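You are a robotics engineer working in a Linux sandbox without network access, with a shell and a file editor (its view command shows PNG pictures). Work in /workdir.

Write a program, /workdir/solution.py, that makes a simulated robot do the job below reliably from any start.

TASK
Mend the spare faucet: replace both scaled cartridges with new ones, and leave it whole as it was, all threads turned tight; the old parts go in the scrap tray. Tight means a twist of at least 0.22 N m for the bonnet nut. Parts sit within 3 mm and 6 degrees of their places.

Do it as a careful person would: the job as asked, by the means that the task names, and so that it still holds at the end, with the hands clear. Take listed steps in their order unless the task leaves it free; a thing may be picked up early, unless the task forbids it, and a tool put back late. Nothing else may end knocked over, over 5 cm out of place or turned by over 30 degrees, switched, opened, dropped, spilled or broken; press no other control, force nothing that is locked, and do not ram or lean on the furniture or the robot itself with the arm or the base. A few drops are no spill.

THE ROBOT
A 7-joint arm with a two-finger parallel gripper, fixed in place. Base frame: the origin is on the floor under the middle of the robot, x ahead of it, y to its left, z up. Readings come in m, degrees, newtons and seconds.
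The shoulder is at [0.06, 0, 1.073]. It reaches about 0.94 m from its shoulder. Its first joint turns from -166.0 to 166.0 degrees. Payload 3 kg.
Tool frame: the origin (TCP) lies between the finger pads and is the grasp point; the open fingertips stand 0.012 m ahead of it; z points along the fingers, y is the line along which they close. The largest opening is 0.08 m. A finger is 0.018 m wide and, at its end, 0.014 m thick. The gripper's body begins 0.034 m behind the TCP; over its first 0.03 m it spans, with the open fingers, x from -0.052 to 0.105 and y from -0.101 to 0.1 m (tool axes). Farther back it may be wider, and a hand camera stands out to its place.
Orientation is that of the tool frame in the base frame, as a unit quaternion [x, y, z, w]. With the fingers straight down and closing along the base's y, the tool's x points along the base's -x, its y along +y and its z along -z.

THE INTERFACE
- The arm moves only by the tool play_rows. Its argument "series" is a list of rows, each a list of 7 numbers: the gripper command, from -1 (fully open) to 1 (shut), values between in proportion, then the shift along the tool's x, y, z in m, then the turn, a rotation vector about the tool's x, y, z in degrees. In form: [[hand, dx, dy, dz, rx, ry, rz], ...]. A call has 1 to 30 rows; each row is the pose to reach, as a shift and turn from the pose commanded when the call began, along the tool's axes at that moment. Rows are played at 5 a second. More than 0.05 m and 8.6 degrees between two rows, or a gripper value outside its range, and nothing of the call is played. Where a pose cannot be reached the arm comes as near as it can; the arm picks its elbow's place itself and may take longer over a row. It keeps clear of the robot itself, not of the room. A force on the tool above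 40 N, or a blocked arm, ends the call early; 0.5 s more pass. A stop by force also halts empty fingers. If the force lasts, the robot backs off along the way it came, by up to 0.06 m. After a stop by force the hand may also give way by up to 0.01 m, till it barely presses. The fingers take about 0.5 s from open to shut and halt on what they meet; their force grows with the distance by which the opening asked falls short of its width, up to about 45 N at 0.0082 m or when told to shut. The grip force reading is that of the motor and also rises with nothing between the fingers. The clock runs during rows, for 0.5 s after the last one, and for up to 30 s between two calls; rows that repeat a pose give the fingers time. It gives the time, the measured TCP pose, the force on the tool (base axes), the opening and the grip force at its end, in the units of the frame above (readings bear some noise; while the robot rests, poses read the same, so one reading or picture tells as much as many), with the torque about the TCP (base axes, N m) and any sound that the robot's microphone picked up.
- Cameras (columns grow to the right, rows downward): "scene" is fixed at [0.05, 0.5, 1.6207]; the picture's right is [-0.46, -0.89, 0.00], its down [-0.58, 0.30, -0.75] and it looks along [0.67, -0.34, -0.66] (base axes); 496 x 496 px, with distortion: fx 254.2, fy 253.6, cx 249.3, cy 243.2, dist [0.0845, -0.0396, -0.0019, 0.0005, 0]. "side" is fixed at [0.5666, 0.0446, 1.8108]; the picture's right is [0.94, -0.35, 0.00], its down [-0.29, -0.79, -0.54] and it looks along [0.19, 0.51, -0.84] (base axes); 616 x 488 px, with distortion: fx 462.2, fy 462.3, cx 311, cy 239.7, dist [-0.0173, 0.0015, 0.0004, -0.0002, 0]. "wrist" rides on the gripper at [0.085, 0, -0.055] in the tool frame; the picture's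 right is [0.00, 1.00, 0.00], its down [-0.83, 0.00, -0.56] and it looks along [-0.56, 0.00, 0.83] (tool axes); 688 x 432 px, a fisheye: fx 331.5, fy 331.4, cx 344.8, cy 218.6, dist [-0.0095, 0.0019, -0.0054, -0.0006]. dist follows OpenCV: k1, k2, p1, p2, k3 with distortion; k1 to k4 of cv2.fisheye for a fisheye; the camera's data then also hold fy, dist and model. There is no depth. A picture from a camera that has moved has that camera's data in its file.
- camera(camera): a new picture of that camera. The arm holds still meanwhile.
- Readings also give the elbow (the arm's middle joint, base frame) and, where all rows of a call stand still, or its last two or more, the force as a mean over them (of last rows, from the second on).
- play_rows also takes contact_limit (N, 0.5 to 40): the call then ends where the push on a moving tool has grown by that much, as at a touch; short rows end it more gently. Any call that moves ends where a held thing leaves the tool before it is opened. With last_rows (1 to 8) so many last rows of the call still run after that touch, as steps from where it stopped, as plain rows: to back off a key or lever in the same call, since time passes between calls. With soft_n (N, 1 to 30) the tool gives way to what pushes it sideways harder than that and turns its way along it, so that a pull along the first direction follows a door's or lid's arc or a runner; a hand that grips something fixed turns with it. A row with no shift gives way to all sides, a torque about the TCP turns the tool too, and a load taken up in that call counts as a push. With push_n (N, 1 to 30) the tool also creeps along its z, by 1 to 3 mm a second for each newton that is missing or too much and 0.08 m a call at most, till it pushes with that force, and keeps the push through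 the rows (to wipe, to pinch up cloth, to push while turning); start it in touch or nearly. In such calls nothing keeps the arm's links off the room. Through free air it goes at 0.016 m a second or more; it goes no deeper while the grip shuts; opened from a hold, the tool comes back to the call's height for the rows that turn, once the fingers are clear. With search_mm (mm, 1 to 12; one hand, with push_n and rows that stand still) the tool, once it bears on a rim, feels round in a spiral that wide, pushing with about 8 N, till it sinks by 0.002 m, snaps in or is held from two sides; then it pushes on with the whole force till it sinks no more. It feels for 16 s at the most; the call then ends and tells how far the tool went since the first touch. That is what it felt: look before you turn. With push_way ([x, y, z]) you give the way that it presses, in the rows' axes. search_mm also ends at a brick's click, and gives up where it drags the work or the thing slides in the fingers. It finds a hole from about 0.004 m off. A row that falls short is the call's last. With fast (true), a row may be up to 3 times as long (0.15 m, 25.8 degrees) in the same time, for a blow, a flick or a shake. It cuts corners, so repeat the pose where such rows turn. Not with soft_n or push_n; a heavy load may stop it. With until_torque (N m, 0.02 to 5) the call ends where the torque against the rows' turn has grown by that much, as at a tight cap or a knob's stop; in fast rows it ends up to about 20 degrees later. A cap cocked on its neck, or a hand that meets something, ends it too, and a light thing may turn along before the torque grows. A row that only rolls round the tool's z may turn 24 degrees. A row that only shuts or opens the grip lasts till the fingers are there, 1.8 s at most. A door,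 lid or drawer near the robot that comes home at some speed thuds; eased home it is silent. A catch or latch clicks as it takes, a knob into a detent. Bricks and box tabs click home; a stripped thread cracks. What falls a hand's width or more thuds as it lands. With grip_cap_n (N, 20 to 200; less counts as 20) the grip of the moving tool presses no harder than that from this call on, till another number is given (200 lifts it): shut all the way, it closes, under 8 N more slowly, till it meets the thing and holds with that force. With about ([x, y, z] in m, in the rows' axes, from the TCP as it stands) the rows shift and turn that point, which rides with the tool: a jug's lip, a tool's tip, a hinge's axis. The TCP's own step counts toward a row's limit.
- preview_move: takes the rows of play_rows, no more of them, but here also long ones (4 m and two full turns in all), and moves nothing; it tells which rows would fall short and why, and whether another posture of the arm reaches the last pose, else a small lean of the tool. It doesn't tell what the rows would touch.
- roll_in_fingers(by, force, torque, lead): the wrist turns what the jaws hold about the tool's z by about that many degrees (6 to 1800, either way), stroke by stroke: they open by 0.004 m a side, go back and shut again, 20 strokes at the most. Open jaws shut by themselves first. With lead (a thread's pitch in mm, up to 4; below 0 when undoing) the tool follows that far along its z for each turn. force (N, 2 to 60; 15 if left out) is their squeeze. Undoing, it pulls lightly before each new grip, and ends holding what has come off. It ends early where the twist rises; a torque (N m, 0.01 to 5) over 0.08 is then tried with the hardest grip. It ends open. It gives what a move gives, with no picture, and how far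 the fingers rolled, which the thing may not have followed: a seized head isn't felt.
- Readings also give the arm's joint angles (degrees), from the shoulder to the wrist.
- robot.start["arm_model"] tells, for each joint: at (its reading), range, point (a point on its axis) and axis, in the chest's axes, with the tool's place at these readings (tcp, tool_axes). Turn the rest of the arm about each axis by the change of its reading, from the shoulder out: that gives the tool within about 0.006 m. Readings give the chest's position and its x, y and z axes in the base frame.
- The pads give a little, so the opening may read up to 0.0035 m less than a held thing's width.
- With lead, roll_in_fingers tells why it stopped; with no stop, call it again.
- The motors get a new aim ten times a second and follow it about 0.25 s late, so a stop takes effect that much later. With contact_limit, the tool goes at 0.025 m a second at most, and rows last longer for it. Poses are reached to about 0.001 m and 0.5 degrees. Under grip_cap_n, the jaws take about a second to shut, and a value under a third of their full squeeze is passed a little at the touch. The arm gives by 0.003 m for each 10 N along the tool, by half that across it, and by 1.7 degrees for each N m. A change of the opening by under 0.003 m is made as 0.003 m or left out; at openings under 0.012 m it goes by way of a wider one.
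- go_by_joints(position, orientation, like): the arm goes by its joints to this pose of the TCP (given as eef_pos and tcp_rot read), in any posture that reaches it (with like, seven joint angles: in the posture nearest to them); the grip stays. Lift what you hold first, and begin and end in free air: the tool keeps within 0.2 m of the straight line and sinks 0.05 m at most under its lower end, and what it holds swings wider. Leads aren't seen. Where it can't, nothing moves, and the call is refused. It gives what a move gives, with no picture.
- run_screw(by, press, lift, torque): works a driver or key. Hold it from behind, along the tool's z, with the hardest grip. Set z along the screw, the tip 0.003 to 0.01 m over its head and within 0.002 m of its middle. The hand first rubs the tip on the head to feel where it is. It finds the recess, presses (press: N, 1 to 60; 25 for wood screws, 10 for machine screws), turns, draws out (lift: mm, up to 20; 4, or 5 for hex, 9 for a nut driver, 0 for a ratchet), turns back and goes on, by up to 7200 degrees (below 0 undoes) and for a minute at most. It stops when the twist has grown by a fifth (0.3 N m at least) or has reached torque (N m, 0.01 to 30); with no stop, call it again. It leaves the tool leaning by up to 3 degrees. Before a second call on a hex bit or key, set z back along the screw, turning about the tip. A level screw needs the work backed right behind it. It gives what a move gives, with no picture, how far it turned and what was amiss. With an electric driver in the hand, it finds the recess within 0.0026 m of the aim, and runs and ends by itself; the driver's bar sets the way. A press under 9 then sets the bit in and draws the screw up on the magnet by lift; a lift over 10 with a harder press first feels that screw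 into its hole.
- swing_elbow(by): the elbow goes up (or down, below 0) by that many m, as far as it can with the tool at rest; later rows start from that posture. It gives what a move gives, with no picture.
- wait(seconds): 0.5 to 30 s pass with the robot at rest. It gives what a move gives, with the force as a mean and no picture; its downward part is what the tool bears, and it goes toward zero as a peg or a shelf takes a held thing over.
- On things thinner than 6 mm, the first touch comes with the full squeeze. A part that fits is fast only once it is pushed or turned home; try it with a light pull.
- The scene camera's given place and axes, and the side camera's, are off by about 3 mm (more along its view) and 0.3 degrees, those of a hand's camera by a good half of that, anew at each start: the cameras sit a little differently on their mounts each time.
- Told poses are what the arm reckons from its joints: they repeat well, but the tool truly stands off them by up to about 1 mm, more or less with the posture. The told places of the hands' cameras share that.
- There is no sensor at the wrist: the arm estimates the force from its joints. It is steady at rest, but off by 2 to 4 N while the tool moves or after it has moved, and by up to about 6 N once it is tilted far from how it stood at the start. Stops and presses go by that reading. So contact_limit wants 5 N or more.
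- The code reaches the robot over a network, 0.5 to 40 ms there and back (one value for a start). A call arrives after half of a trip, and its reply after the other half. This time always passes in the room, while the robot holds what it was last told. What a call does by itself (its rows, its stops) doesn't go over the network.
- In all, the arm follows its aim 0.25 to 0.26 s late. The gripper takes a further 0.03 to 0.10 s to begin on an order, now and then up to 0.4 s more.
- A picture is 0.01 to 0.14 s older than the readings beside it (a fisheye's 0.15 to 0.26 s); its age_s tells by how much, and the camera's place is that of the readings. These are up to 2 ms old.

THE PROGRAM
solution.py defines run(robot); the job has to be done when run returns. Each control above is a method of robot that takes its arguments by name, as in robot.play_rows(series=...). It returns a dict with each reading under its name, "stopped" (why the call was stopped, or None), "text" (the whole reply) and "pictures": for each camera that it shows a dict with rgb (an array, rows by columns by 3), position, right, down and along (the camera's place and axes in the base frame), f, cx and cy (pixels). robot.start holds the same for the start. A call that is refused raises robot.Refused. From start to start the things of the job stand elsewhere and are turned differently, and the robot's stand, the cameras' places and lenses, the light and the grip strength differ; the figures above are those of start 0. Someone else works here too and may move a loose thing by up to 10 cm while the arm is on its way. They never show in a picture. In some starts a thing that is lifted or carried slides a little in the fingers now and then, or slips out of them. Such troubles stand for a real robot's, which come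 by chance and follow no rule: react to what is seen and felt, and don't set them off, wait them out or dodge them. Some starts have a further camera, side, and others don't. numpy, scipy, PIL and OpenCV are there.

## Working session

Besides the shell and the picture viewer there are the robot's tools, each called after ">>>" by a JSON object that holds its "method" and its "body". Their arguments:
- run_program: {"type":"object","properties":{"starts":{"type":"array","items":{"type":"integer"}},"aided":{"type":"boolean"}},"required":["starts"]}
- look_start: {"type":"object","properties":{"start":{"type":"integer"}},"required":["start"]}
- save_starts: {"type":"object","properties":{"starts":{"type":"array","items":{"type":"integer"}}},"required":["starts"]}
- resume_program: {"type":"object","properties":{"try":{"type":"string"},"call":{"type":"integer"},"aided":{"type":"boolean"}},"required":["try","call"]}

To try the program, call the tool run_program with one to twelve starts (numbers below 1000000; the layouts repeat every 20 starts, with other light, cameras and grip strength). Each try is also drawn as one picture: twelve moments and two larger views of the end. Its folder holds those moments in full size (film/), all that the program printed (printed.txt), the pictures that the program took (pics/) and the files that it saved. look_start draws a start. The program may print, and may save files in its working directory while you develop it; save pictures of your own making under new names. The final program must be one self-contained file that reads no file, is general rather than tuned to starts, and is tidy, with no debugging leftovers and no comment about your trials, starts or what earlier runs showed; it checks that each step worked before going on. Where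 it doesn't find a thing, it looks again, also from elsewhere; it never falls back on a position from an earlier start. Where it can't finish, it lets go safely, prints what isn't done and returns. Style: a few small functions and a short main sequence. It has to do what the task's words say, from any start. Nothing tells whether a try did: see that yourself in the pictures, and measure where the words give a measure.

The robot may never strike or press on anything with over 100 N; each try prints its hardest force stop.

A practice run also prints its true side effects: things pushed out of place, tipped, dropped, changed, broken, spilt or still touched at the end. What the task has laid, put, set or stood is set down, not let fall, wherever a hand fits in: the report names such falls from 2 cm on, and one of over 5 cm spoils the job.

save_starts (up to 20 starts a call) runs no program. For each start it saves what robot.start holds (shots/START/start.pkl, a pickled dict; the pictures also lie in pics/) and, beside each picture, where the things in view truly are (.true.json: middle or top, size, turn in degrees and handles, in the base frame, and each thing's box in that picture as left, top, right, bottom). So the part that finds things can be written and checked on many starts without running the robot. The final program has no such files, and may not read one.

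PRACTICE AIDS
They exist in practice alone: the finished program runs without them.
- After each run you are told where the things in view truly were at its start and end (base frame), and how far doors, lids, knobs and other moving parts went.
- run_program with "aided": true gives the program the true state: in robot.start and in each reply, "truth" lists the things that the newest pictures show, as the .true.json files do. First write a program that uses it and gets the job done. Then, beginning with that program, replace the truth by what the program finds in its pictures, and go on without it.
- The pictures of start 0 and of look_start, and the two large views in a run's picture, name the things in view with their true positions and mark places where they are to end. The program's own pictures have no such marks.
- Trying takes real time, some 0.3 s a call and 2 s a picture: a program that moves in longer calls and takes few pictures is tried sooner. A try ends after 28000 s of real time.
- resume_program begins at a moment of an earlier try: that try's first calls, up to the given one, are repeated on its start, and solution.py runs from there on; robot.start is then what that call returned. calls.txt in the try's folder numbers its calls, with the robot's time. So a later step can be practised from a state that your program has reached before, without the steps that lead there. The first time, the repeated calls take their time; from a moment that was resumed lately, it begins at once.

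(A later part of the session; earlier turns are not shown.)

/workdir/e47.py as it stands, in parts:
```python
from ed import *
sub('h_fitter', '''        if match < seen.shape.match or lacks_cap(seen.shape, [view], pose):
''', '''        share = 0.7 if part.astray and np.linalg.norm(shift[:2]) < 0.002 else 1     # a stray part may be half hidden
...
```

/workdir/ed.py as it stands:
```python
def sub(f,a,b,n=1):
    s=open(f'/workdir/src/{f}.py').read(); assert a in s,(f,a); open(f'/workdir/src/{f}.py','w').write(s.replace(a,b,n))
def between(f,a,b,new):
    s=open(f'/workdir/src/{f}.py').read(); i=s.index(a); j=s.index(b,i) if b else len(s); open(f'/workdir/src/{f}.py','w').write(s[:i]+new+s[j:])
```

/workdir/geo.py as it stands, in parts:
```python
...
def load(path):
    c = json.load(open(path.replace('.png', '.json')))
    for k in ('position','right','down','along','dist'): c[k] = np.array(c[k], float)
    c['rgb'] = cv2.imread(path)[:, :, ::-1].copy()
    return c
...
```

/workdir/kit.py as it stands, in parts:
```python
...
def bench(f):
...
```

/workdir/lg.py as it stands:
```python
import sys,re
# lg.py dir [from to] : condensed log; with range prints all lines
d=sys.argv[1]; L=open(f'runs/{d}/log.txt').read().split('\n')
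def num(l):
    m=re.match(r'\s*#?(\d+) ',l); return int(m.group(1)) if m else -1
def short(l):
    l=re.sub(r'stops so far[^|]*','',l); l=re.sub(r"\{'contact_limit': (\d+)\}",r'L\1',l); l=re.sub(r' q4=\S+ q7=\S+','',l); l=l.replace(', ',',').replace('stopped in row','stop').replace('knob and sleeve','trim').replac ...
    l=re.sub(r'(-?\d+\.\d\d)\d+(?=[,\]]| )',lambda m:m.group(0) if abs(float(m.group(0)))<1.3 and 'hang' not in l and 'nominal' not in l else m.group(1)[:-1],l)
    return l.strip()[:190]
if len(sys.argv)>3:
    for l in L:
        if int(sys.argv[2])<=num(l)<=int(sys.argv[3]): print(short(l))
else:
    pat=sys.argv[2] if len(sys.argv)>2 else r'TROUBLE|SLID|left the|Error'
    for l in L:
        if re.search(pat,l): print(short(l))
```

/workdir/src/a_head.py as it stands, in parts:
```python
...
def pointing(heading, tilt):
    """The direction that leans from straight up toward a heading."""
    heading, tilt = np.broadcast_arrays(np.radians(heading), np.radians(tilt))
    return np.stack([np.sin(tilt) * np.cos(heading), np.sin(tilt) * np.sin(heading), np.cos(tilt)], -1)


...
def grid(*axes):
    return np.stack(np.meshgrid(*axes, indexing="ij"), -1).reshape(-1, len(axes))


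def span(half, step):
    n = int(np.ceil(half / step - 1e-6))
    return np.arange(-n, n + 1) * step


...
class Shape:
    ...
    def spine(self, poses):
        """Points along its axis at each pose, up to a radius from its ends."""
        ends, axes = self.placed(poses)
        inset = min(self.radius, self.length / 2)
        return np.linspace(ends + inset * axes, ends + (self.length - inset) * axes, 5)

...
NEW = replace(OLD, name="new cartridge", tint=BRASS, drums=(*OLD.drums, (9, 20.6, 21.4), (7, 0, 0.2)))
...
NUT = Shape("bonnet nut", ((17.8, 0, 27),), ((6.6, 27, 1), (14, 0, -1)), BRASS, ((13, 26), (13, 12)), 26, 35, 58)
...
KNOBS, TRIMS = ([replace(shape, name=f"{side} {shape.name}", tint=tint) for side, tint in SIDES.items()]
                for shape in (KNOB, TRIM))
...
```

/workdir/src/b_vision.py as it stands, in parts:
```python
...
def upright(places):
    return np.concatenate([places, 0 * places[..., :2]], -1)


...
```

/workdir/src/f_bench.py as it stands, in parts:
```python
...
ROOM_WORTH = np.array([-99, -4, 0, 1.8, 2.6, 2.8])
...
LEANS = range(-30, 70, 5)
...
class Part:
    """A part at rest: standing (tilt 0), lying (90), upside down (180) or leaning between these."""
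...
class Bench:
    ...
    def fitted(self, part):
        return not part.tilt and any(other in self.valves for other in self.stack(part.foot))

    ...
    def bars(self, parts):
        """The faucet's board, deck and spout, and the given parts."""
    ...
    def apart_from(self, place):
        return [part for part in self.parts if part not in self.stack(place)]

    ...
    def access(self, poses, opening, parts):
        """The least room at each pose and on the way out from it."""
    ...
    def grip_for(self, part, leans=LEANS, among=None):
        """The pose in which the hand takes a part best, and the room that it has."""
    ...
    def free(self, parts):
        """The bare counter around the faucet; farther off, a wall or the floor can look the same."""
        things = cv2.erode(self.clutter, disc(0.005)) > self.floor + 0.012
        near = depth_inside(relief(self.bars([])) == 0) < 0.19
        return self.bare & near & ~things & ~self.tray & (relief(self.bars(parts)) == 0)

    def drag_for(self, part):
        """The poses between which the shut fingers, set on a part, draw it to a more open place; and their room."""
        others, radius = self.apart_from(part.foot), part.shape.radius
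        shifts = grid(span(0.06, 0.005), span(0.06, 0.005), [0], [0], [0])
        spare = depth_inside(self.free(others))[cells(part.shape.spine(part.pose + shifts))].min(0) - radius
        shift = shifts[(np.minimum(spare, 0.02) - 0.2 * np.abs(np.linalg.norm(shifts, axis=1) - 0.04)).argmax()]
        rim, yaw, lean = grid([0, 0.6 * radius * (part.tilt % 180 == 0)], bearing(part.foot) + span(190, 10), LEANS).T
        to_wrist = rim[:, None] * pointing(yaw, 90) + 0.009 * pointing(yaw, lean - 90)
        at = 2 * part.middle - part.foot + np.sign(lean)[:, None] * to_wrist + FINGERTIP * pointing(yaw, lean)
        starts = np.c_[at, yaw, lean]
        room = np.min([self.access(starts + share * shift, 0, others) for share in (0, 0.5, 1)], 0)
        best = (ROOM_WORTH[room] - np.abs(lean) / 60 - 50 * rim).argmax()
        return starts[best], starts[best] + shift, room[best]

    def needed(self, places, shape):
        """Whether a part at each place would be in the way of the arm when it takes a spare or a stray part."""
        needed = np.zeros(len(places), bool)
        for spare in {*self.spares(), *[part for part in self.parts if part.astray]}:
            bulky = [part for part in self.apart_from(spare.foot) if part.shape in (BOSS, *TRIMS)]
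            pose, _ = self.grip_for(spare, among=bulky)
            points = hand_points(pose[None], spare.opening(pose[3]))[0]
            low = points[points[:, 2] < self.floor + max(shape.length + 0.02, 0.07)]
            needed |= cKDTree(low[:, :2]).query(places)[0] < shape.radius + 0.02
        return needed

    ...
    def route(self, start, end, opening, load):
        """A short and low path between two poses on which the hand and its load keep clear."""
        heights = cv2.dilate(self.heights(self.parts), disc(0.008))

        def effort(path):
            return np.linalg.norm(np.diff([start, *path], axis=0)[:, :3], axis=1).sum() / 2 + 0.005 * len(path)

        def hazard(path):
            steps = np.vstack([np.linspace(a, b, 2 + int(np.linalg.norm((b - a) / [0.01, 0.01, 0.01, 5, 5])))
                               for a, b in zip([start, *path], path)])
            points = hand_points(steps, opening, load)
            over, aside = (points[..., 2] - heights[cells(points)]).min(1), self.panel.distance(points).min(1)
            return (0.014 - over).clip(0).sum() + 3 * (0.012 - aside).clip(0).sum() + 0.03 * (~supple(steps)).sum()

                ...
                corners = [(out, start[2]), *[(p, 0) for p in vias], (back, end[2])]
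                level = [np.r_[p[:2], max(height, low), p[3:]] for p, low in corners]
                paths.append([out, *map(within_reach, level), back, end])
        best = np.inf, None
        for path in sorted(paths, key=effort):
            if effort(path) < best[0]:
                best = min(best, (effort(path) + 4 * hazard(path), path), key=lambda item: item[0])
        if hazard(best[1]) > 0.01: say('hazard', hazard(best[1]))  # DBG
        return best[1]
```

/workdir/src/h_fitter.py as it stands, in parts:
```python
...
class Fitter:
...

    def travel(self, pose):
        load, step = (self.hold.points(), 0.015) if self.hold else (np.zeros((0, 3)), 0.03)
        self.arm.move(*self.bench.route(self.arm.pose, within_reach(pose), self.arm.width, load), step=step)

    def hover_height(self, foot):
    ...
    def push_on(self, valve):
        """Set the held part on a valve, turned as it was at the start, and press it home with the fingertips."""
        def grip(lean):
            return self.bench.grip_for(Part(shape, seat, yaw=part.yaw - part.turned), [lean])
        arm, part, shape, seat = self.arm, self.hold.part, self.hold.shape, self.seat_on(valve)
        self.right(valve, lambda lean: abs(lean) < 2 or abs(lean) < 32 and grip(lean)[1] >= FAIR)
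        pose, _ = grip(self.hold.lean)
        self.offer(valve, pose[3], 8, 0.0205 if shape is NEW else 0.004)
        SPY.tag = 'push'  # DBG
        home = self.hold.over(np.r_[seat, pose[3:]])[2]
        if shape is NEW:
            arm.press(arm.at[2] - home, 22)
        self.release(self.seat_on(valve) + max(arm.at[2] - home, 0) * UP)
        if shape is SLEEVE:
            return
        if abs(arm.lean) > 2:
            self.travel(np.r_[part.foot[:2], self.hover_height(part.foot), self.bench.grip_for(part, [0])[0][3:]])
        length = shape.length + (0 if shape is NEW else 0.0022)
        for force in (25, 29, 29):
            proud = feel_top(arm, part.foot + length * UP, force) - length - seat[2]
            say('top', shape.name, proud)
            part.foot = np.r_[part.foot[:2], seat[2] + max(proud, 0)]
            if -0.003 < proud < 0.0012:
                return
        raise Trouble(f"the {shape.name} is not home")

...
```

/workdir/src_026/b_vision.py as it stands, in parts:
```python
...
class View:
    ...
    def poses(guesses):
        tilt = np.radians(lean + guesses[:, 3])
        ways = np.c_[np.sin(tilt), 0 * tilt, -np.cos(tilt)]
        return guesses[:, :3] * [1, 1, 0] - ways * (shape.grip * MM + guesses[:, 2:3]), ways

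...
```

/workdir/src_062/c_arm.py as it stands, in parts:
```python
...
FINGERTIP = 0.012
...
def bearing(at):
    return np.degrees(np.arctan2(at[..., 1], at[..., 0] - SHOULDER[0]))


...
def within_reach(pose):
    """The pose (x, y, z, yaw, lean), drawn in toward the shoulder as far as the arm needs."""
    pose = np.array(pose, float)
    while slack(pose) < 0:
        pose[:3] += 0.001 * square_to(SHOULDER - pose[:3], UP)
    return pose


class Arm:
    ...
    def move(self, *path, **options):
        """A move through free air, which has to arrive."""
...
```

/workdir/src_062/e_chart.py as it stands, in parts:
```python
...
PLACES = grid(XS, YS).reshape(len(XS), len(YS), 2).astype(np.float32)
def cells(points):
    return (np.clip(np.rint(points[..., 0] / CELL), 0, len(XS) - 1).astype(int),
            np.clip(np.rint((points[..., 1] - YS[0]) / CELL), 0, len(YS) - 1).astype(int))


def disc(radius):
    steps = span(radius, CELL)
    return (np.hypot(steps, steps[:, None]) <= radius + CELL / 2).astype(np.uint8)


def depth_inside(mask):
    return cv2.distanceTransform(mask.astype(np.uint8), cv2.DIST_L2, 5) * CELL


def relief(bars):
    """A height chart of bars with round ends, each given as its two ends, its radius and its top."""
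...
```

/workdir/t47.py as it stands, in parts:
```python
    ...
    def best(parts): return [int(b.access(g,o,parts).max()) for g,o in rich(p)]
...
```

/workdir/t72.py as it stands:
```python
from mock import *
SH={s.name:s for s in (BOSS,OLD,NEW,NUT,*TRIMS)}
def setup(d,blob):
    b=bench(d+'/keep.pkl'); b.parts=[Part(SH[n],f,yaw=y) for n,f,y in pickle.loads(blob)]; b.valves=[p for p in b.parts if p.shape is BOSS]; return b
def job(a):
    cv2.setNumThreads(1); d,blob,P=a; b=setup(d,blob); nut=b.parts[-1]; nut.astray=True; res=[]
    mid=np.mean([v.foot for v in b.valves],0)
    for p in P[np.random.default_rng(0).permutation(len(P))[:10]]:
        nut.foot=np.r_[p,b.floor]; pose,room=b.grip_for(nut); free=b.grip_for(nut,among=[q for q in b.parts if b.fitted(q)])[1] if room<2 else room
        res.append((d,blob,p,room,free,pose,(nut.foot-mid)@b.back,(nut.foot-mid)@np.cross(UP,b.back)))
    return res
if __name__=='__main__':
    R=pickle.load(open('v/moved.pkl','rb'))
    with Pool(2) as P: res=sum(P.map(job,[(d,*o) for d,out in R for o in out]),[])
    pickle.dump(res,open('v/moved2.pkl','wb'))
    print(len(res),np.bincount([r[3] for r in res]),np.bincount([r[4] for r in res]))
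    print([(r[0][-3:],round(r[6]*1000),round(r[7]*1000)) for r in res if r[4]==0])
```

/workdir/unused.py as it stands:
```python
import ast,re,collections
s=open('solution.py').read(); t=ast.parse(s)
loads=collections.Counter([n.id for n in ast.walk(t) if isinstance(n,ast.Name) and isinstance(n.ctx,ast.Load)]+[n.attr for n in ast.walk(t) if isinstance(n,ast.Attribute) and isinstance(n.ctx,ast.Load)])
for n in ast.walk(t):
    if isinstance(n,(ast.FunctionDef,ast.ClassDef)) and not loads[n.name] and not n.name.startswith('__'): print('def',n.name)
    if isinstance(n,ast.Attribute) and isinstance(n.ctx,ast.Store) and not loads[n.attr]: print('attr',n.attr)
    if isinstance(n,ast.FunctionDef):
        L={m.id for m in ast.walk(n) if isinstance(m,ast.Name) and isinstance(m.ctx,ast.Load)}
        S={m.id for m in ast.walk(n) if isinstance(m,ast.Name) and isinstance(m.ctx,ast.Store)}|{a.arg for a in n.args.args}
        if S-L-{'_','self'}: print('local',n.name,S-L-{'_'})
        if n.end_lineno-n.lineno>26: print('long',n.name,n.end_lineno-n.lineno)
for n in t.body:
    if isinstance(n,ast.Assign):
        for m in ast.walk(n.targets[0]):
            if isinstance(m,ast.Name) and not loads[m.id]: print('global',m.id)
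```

```bash
cd /workdir; cat > e48.py <<'EOF'
from ed import *
sub('h_fitter', '''        for force in (25, 29, 29):
''', '''        for force, play in ((25, 0.0012), (29, 0.0012), (29, 0.0025)):      # heights vary with the arm's posture
''')
sub('h_fitter', '''            if -0.003 < proud < 0.0012:''', '''            if -0.003 < proud < play:''')
sub('h_fitter', '''        self.arm.move(*self.bench.route(self.arm.pose, within_reach(pose), self.arm.width, load), step=step)
''', '''        path, hazard = self.bench.route(self.arm.pose, within_reach(pose), self.arm.width, load)
        guard = {"contact_limit": 20} if hazard > 0.05 else {}
        self.arm.move(*path, step=step, **guard)
''')
sub('h_fitter', '''    def travel(self, pose):
''', '''    def travel(self, pose):
        """Go to a pose, slowly and feeling the way if that is narrow."""
''')
sub('f_bench', '''        return best[1]
''', '''        return best[1], hazard(best[1])
''')
sub('f_bench', '''"""A short and low path between two poses on which the hand and its load keep clear."""''', '''"""A short and low path on which the hand and its load keep clear, and how much it falls short of that."""''')
EOF
PYTHONPATH=. python3 e48.py; python3 lg.py 063_start0 'TROUBLE|DROPPED|found|GAVE|SHIFTED|drag \[|grip new' | cut -c1-140; python3 lg.py 063_start3 'TROUBLE|DROPPED|GAVE|SHIFTED|drag \[' | cut -c1-140
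```

```text
#51 [79] SHIFTED hot trim park
#96 [171] DROPPED set bonnet [0.5477,0.4046,1.0236]
#96 [171] TROUBLE set bonnet nut the part slipped out of the fingers
#123 [208] found bonnet nut [0.5212,0.4043,0.8612,0.0,0.0,0.92] [0.521,0.404,0.8582,0.0,180.0,0.6717] [0.5172,0.4035,0.8597,198.0,90.0,0.378
#123 [208] drag [0.5098,0.404,0.9017,181.2,40.0] [0.5098,0.364,0.9017,181.2,40.0] 4
#148 [267] SHIFTED bonnet nut park
#172 [311] SHIFTED scaled scrap
#172 [311] grip new [0.648,0.6305,0.9227,46.9,-20.0] 5 part [0.648,0.6305,0.8657,0.0,0.0]
#191 [347] SHIFTED new park
#191 [347] grip new [0.7002,0.6495,0.9227,195.4,50.0] 4 part [0.7002,0.6495,0.8657,0.0,0.0]
#211 [381] grip new [0.5103,0.5421,0.9167,160.7,10.0] 5 part [0.5103,0.5421,0.8597,180.7,0.0]
#221 [395] DROPPED offer new [0.5703,0.5373,0.9815]
#221 [395] TROUBLE offer new the part slipped out of the fingers
#249 [435] found new [0.55,0.4925,0.8593,255.75,90.0,0.3127] [0.5545,0.5155,0.8597,0.0,0.0,0.127] [0.6282,0.534,0.9069,0.0,0.0,0.1237] [0.55
#249 [435] drag [0.55,0.4925,0.8897,-144.8,0.0] [0.515,0.5125,0.8897,-144.8,0.0] 0
#249 [435] grip new [0.5558,0.4951,0.876,165.75,-5.0] 0 part [0.55,0.4925,0.8597,255.75,90.0]
#249 [435] TROUBLE grasp new the hand has no room at the new
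#276 [494] found new [0.5509,0.4918,0.8597,255.5,90.0,0.3354] [0.551,0.4915,0.8601,255.75,90.0,0.3099] [0.6285,0.534,0.9069,0.0,0.0,0.123] [
#276 [494] drag [0.5509,0.4918,0.8897,-144.9,0.0] [0.5159,0.5118,0.8897,-144.9,0.0] 0
#276 [494] grip new [0.5568,0.4944,0.876,165.5,5.0] 0 part [0.5509,0.4918,0.8597,255.5,90.0]
#276 [494] TROUBLE grasp new the hand has no room at the new
#303 [554] found new [0.5506,0.4923,0.8597,255.5,90.0,0.3426] [0.5505,0.4923,0.8597,255.75,90.0,0.3139] [0.5513,0.5125,0.8567,0.0,180.0,0.12
#303 [554] drag [0.5506,0.4923,0.8897,-144.9,0.0] [0.5156,0.5123,0.8897,-144.9,0.0] 0
#303 [554] grip new [0.5564,0.4949,0.876,165.5,-5.0] 0 part [0.5506,0.4923,0.8597,255.5,90.0]
#303 [554] TROUBLE grasp new the hand has no room at the new
#330 [614] found new [0.5508,0.4926,0.8597,255.25,90.0,0.3367] [0.5508,0.4928,0.8593,255.0,90.0,0.3067] [0.629,0.5343,0.9071,0.0,0.0,0.1215]
#330 [614] drag [0.5508,0.4926,0.8897,-144.8,0.0] [0.5158,0.5126,0.8897,-144.8,0.0] 0
#330 [614] grip new [0.5566,0.4952,0.876,165.25,-5.0] 0 part [0.5508,0.4926,0.8597,255.25,90.0]
#330 [614] TROUBLE grasp new the hand has no room at the new
#357 [672] found new [0.5509,0.4922,0.8597,255.5,90.0,0.3412] [0.551,0.492,0.8597,255.75,90.0,0.313] [0.6287,0.5353,0.9059,0.0,0.0,0.1352] [
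#357 [672] drag [0.5509,0.4922,0.8897,-144.9,0.0] [0.5159,0.5122,0.8897,-144.9,0.0] 0
#357 [672] grip new [0.5568,0.4948,0.876,165.5,-5.0] 0 part [0.5509,0.4922,0.8597,255.5,90.0]
#357 [672] TROUBLE grasp new the hand has no room at the new
#357 [672] GAVE UP new push_on
#49 [78] SHIFTED hot trim park
#93 [170] DROPPED set bonnet [0.4599,0.6778,1.0091]
#93 [170] TROUBLE set bonnet nut the part slipped out of the fingers
#123 [231] TROUBLE grasp bonnet nut the hand was held up on its way
#150 [263] drag [0.4939,0.7086,0.9014,68.4,-25.0] [0.4539,0.7086,0.9014,68.4,-25.0] 4
#179 [336] SHIFTED bonnet nut park
#205 [385] SHIFTED scaled scrap
#216 [405] DROPPED offer new [0.5733,0.5861,0.9786]
#216 [405] TROUBLE offer new the part slipped out of the fingers
#270 [499] SHIFTED new push_on
#344 [650] TROUBLE set bonnet nut the bonnet nut is not where it should be
#390 [740] TROUBLE set bonnet nut the bonnet nut is not where it should be
#489 [935] SHIFTED bonnet nut screw_on
#513 [980] SHIFTED hot trim push_on
```

```bash
cd /workdir; cat t78.py; cat t75.py
```

```text
from mock import *
from t72 import setup
# at places without a grip: room for offset grips, and for shut fingers set on top
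def job(a):
    cv2.setNumThreads(1); d,blob,p=a
    b=setup(d,blob); nut=b.parts[-1]; nut.foot=np.r_[p,b.floor]; oth=[q for q in b.parts if b.fitted(q)]
    b.parts=oth+[nut]; s,e,r=b.drag_for(nut); nut.foot=nut.foot+(e-s)[:3]
    return d[-3:],s[3:].round(),((e-s)[:2]*1000).round(),r,b.grip_for(nut)[1]
if __name__=='__main__':
    res=pickle.load(open('v/moved2.pkl','rb')); A=[r[:3] for r in res if r[4]==0]
    R=pickle.load(open('v/moved.pkl','rb')); d,out=R[2]; b=setup(d,out[0][0]); mid=np.mean([v.foot for v in b.valves],0)
    A+=[(d,out[0][0],np.array([.539,.474]))]+[(d,out[0][0],(mid-x*b.back+y*np.cross(UP,b.back))[:2]) for x,y in ((.08,0),(.1,0),(.08,.045),(.076,.08),(.1,.02))]
    with Pool(2) as P:
        for r in P.map(job,A,1): print(*r)
import mock,glob
from mock import *
from t72 import setup
# dry run of righting a lying part, with trim and nut parked
def job(a):
    cv2.setNumThreads(1); d,blob,name,seed=a; b=setup(d,blob); LOG.clear(); rng=np.random.default_rng(seed); shape={'new':NEW,'nut':NUT,'knob':KNOBS[0]}[name]
    valve=[v for v in b.valves if len(b.stack(v.foot))==2][0]
    if name=='new': b.parts.remove(b.stack(valve.foot)[1])
    if name=='nut': b.parts.pop()
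    P=PLACES[(depth_inside(b.free(b.parts))>0.022)&(np.linalg.norm(PLACES-valve.foot[:2],axis=2)<0.2)]
    part=Part(shape,np.r_[P[rng.integers(len(P))],b.floor],rng.uniform(0,360),90,yaw=60,astray=True); b.parts.append(part)
    f=MFit(MArm(np.r_[valve.foot[:2],1.05,60,0]),b); f.travel=lambda p:f.arm.set(within_reach(p))
    try:
        for o in b.in_the_way(part): f.shift(o,f.park,valve)
        f.take(part); f.right(valve,lambda l:abs(l)<(2 if name=='nut' else 32)); r='ok'
    except (Trouble,RuntimeError) as e: r=str(e)[4:20]
    rooms=[int(m[1]) for l in LOG for m in [re.search(r'^grip.*?\] (\d) part',l)] if m]
    return r,sum('spot '+shape.name in l for l in LOG),min(rooms[1:],default=5),d[-3:],seed
if __name__=='__main__':
    import collections
    R=pickle.load(open('v/moved.pkl','rb'))
    for name in sys.argv[1:]:
        t=time.time()
        with Pool(2) as P: res=P.map(job,[(d,o[0],name,i*2+j) for i,(d,out) in enumerate(R) for j,o in enumerate(out)],1)
        print(name,sorted(collections.Counter(r[:2] for r in res).items()),np.bincount([r[2] for r in res]),round(time.time()-t),[r[3:] for r in res if r[0]!='ok'])
```

```bash
cd /workdir; cat > t86.py <<'EOF'
from mock import *
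from t72 import setup
# parts resting against the board: share with a grip, or with a drag that leads to one
def job(a):
    cv2.setNumThreads(1); d,blob,name,seed=a; b=setup(d,blob); rng=np.random.default_rng(seed)
    shape,tilt={'new':(NEW,90),'nut':(NUT,0),'lnut':(NUT,90),'knob':(KNOBS[0],180)}[name]
    b.parts=[q for q in b.parts if b.fitted(q)]; away=depth_inside(relief(b.bars([])[:8])==0); ok=depth_inside(b.free([])|(away<0.06)&~b.tray&(cv2.erode(b.clutter,disc(0.005))<b.floor+0.012))
    P=PLACES[(away>0)&(away<0.05)]
    while True:
        part=Part(shape,np.r_[P[rng.integers(len(P))],b.floor],rng.uniform(0,360),tilt,yaw=60,astray=True); c=cells(shape.spine(part.pose))
        if shape.radius<away[c].min()<shape.radius+0.012 and ok[c].min()>shape.radius: break
    b.parts.append(part)
    if b.grip_for(part)[1]: return 'grip'
    t=time.time(); s,e,r=b.drag_for(part)
    if not r: return 'none'
    part.foot=part.foot+(e-s)[:3]
    return f'drag{min(r,2)}'+('' if b.grip_for(part)[1] else '-')
if __name__=='__main__':
    import collections
    R=pickle.load(open('v/moved.pkl','rb'))
    for name in sys.argv[1:]:
        t=time.time()
        with Pool(2) as P: res=P.map(job,[(d,o[0],name,i*4+j+2*k) for i,(d,out) in enumerate(R) for j,o in enumerate(out) for k in (0,1)],1)
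        print(name,sorted(collections.Counter(res).items()),round(time.time()-t),flush=True)
EOF
timeout 570 python3 t86.py nut knob new
```

```text
nut [('drag1', 1), ('drag2', 9), ('drag2-', 1), ('grip', 54), ('none', 15)] 15
knob [('drag1', 1), ('drag2', 11), ('drag2-', 1), ('grip', 54), ('none', 13)] 16
new [('drag1', 1), ('drag1-', 1), ('drag2', 13), ('drag2-', 3), ('grip', 48), ('none', 14)] 21
```

```bash
cd /workdir; cp src/f_bench.py /tmp/f_bench_before49.py; cat > e49.py <<'EOF'
from ed import *
between('f_bench', '''        others, radius = self.apart_from(part.foot), part.shape.radius
        shifts = grid(''', '''    def needed(''', '''        others, shape = self.apart_from(part.foot), part.shape
        shifts = upright(0.04 * pointing(np.arange(0, 360, 15), 90))
        spare = depth_inside(self.free(others))[cells(shape.spine(part.pose + shifts))].min(0) - shape.radius
        aside = span(0.5 * shape.radius, 0.5 * shape.radius)
        x, y, along, yaw, lean = grid(aside, aside, [-0.005, -0.025] if shape.slender else [0],
                                      bearing(part.foot) + span(190, 10), LEANS[::2]).T
        top = 2 * part.middle - part.foot + np.c_[x, y, 0 * x] + along[:, None] * pointing(part.heading, part.tilt)
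        starts = np.c_[top + FINGERTIP * pointing(yaw, lean) + 0.009 * pointing(yaw, lean - 90 * np.sign(lean)) * (lean != 0)[:, None], yaw, lean]
        cost = np.abs(lean) / 60 + 100 * np.hypot(x, y)
        best = np.argsort(cost - ROOM_WORTH[self.access(starts, 0, others)])[:40]
        starts, ends = np.broadcast_arrays(starts[best, None], starts[best, None] + shifts)
        room = np.min([self.access(poses.reshape(-1, 5), 0, others) for poses in np.linspace(starts, ends, 3)], 0)
        room = room.reshape(len(best), -1) * (spare > 0)
        best = np.unravel_index((ROOM_WORTH[room] - cost[best, None] + 150 * spare.clip(0, 0.02)).argmax(), room.shape)
        return starts[best], ends[best], room[best]

''')
EOF
cat ed.py; PYTHONPATH=. python3 e49.py; grep -n "def drag_for" -A24 src/f_bench.py | tail -8; sed -i "s/if not r: return 'none'/if not r:\n        m=part.foot-np.mean([v.foot for v in b.valves],0); print('  none',d[-3:],round(m@b.back*1000),round(m@np.cross(UP,b.back)*1000),end=';',flush=True); return 'none'/" t86.py; timeout 570 python3 t86.py nut knob new
```

```text
def sub(f,a,b,n=1):
    s=open(f'/workdir/src/{f}.py').read(); assert a in s,(f,a); open(f'/workdir/src/{f}.py','w').write(s.replace(a,b,n))
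def between(f,a,b,new):
    s=open(f'/workdir/src/{f}.py').read(); i=s.index(a); j=s.index(b,i) if b else len(s); open(f'/workdir/src/{f}.py','w').write(s[:i]+new+s[j:])
422-
423-    def needed(self, places, shape):
424-        """Whether a part at each place would be in the way of the arm when it takes a spare or a stray part."""
425-        needed = np.zeros(len(places), bool)
426-        for spare in {*self.spares(), *[part for part in self.parts if part.astray]}:
427-            bulky = [part for part in self.apart_from(spare.foot) if part.shape in (BOSS, *TRIMS)]
428-            pose, _ = self.grip_for(spare, among=bulky)
429-            points = hand_points(pose[None], spare.opening(pose[3]))[0]
  none 506 -80 -3;  none 510 74 110;  none 511 40 146;  none 514 -78 -22;  none 516 -2 140;  none 516 23 151;  none 516 -2 140;  none 518 -82 -23;  none 520 70 125;  none 521 -82 -11;  none 528 -77 -34;  none 532 -83 -15;  none 539 -78 -62;nut [('drag1', 2), ('drag1-', 1), ('drag2', 10), ('grip', 54), ('none', 13)] 18
  none 511 55 154;  none 514 -78 -22;  none 514 82 72;  none 516 -88 -11;  none 516 23 151;  none 516 19 150;  none 518 -82 -23;  none 521 -82 -11;  none 523 -86 -47;  none 528 -88 -6;  none 533 80 139;  none 533 -88 9;  none 535 -88 -5;knob [('drag1', 2), ('drag2', 10), ('drag2-', 1), ('grip', 54), ('none', 13)] 19
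  none 510 74 110;  none 516 -96 -20;  none 516 90 -16;  none 518 -92 -99;  none 518 -70 -6;  none 520 70 125;  none 520 93 68;  none 521 -71 1;  none 521 -82 -11;  none 521 -71 -34;  none 522 58 166;  none 525 -73 -17;  none 528 -87 23;  none 528 30 153;  none 532 -97 54;  none 533 -78 27;  none 533 83 -50;  none 535 -11 156;  none 535 85 -44;new [('drag1', 1), ('drag1-', 1), ('drag2', 9), ('drag2-', 2), ('grip', 48), ('none', 19)] 30
```

```bash
cd /workdir && ls && ls /tmp/f_bench_before49.py && diff /tmp/f_bench_before49.py src/f_bench.py | cut -c1-170 | head -80
```

```text
__pycache__
col.py
drops.py
e1.py
e10.py
e11.py
e12.py
e13.py
e14.py
e15.py
e16.py
e17.py
e18.py
e19.py
e2.py
e20.py
e21.py
e22.py
e23.py
e24.py
e25.py
e26.py
e27.py
e28.py
e29.py
e3.py
e30.py
e31.py
e32.py
e33.py
e34.py
e35.py
e36.py
e37.py
e38.py
e39.py
e4.py
e40.py
e41.py
e42.py
e43.py
e44.py
e45.py
e46.py
e47.py
e48.py
e49.py
e5.py
e6.py
e7.py
e8.py
e9.py
ed.py
final.py
geo.py
kb.py
kit.py
lg.py
lib0.py
md.sh
mg.sh
mk.sh
mock.py
moved.py
mt.sh
mx.sh
off.py
pics
prof.py
prof2.py
pv.py
runs
shots
slides.py
solution.py
src
src_026
src_034
src_036
src_037
src_038
src_039
src_041
src_048
src_053
src_057
src_058
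src_062
start0
states.py
t1.py
t10.py
t11.py
t12.py
t13.py
t14.py
t15.py
t16.py
t17.py
t18.py
t19.py
t2.py
t20.py
t21.py
t22.py
t23.py
t24.py
t25.py
t26.py
t27.py
t28.py
t29.py
t3.py
t30.py
t31.py
t32.py
t33.py
t34.py
t35.py
t36.py
t37.py
t38.py
t39.py
t4.py
t40.py
t41.py
t42.py
t43.py
t44.py
t45.py
t46.py
t47.py
t48.py
t49.py
t5.py
t50.py
t51.py
t52.py
t53.py
t54.py
t55.py
t56.py
t57.py
t58.py
t59.py
t6.py
t60.py
t61.py
t62.py
t63.py
t64.py
t65.py
t66.py
t7.py
t70.py
t71.py
t72.py
t73.py
t74.py
t75.py
t76.py
t77.py
t78.py
t8.py
t80.py
t81.py
t82.py
t83.py
t84.py
t85.py
t86.py
t9.py
tile.py
truth.py
unused.py
v
zoom.py
/tmp/f_bench_before49.py
407,417c407,421
<         others, radius = self.apart_from(part.foot), part.shape.radius
<         shifts = grid(span(0.06, 0.005), span(0.06, 0.005), [0], [0], [0])
<         spare = depth_inside(self.free(others))[cells(part.shape.spine(part.pose + shifts))].min(0) - radius
<         shift = shifts[(np.minimum(spare, 0.02) - 0.2 * np.abs(np.linalg.norm(shifts, axis=1) - 0.04)).argmax()]
<         rim, yaw, lean = grid([0, 0.6 * radius * (part.tilt % 180 == 0)], bearing(part.foot) + span(190, 10), LEANS).T
<         to_wrist = rim[:, None] * pointing(yaw, 90) + 0.009 * pointing(yaw, lean - 90)
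<         at = 2 * part.middle - part.foot + np.sign(lean)[:, None] * to_wrist + FINGERTIP * pointing(yaw, lean)
<         starts = np.c_[at, yaw, lean]
<         room = np.min([self.access(starts + share * shift, 0, others) for share in (0, 0.5, 1)], 0)
<         best = (ROOM_WORTH[room] - np.abs(lean) / 60 - 50 * rim).argmax()
<         return starts[best], starts[best] + shift, room[best]
---
>         others, shape = self.apart_from(part.foot), part.shape
>         shifts = upright(0.04 * pointing(np.arange(0, 360, 15), 90))
>         spare = depth_inside(self.free(others))[cells(shape.spine(part.pose + shifts))].min(0) - shape.radius
>         aside = span(0.5 * shape.radius, 0.5 * shape.radius)
>         x, y, along, yaw, lean = grid(aside, aside, [-0.005, -0.025] if shape.slender else [0],
>                                       bearing(part.foot) + span(190, 10), LEANS[::2]).T
>         top = 2 * part.middle - part.foot + np.c_[x, y, 0 * x] + along[:, None] * pointing(part.heading, part.tilt)
>         starts = np.c_[top + FINGERTIP * pointing(yaw, lean) + 0.009 * pointing(yaw, lean - 90 * np.sign(lean)) * (lean != 0)[:, None], yaw, lean]
>         cost = np.abs(lean) / 60 + 100 * np.hypot(x, y)
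>         best = np.argsort(cost - ROOM_WORTH[self.access(starts, 0, others)])[:40]
>         starts, ends = np.broadcast_arrays(starts[best, None], starts[best, None] + shifts)
>         room = np.min([self.access(poses.reshape(-1, 5), 0, others) for poses in np.linspace(starts, ends, 3)], 0)
>         room = room.reshape(len(best), -1) * (spare > 0)
>         best = np.unravel_index((ROOM_WORTH[room] - cost[best, None] + 150 * spare.clip(0, 0.02)).argmax(), room.shape)
>         return starts[best], ends[best], room[best]
```

```bash
cd /workdir && cp /tmp/f_bench_before49.py src/f_bench.py && rm -rf src_064 && cp -r src src_064 && python3 final.py && python3 unused.py; awk 'length>120' solution.py | wc -l; wc solution.py; cat final.py
```

```text
1694 lines; longest 120
def run
long route 29
long recover 27
global NO_ROOM
global AMPLE
0
 1694 10670 85966 solution.py
# builds the tidy, self-contained solution.py from src
import glob,re,ast
out=[]
for f in sorted(glob.glob('src/[a-i]_*.py')):
    for l in open(f).read().split('\n')[:-1]:
        if '# DBG' in l or re.match(r'\s*say\(',l): continue
        out.append(l)
s='\n'.join(out)+'\n'
assert not re.search(r'\b(say|SPY|terr|true|KEEP|DBG)\b',s), re.findall(r'.*\b(?:say|SPY|terr|true|KEEP|DBG)\b.*',s)
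ast.parse(s); open('solution.py','w').write(s); print(len(out),'lines; longest',max(map(len,out)))
```

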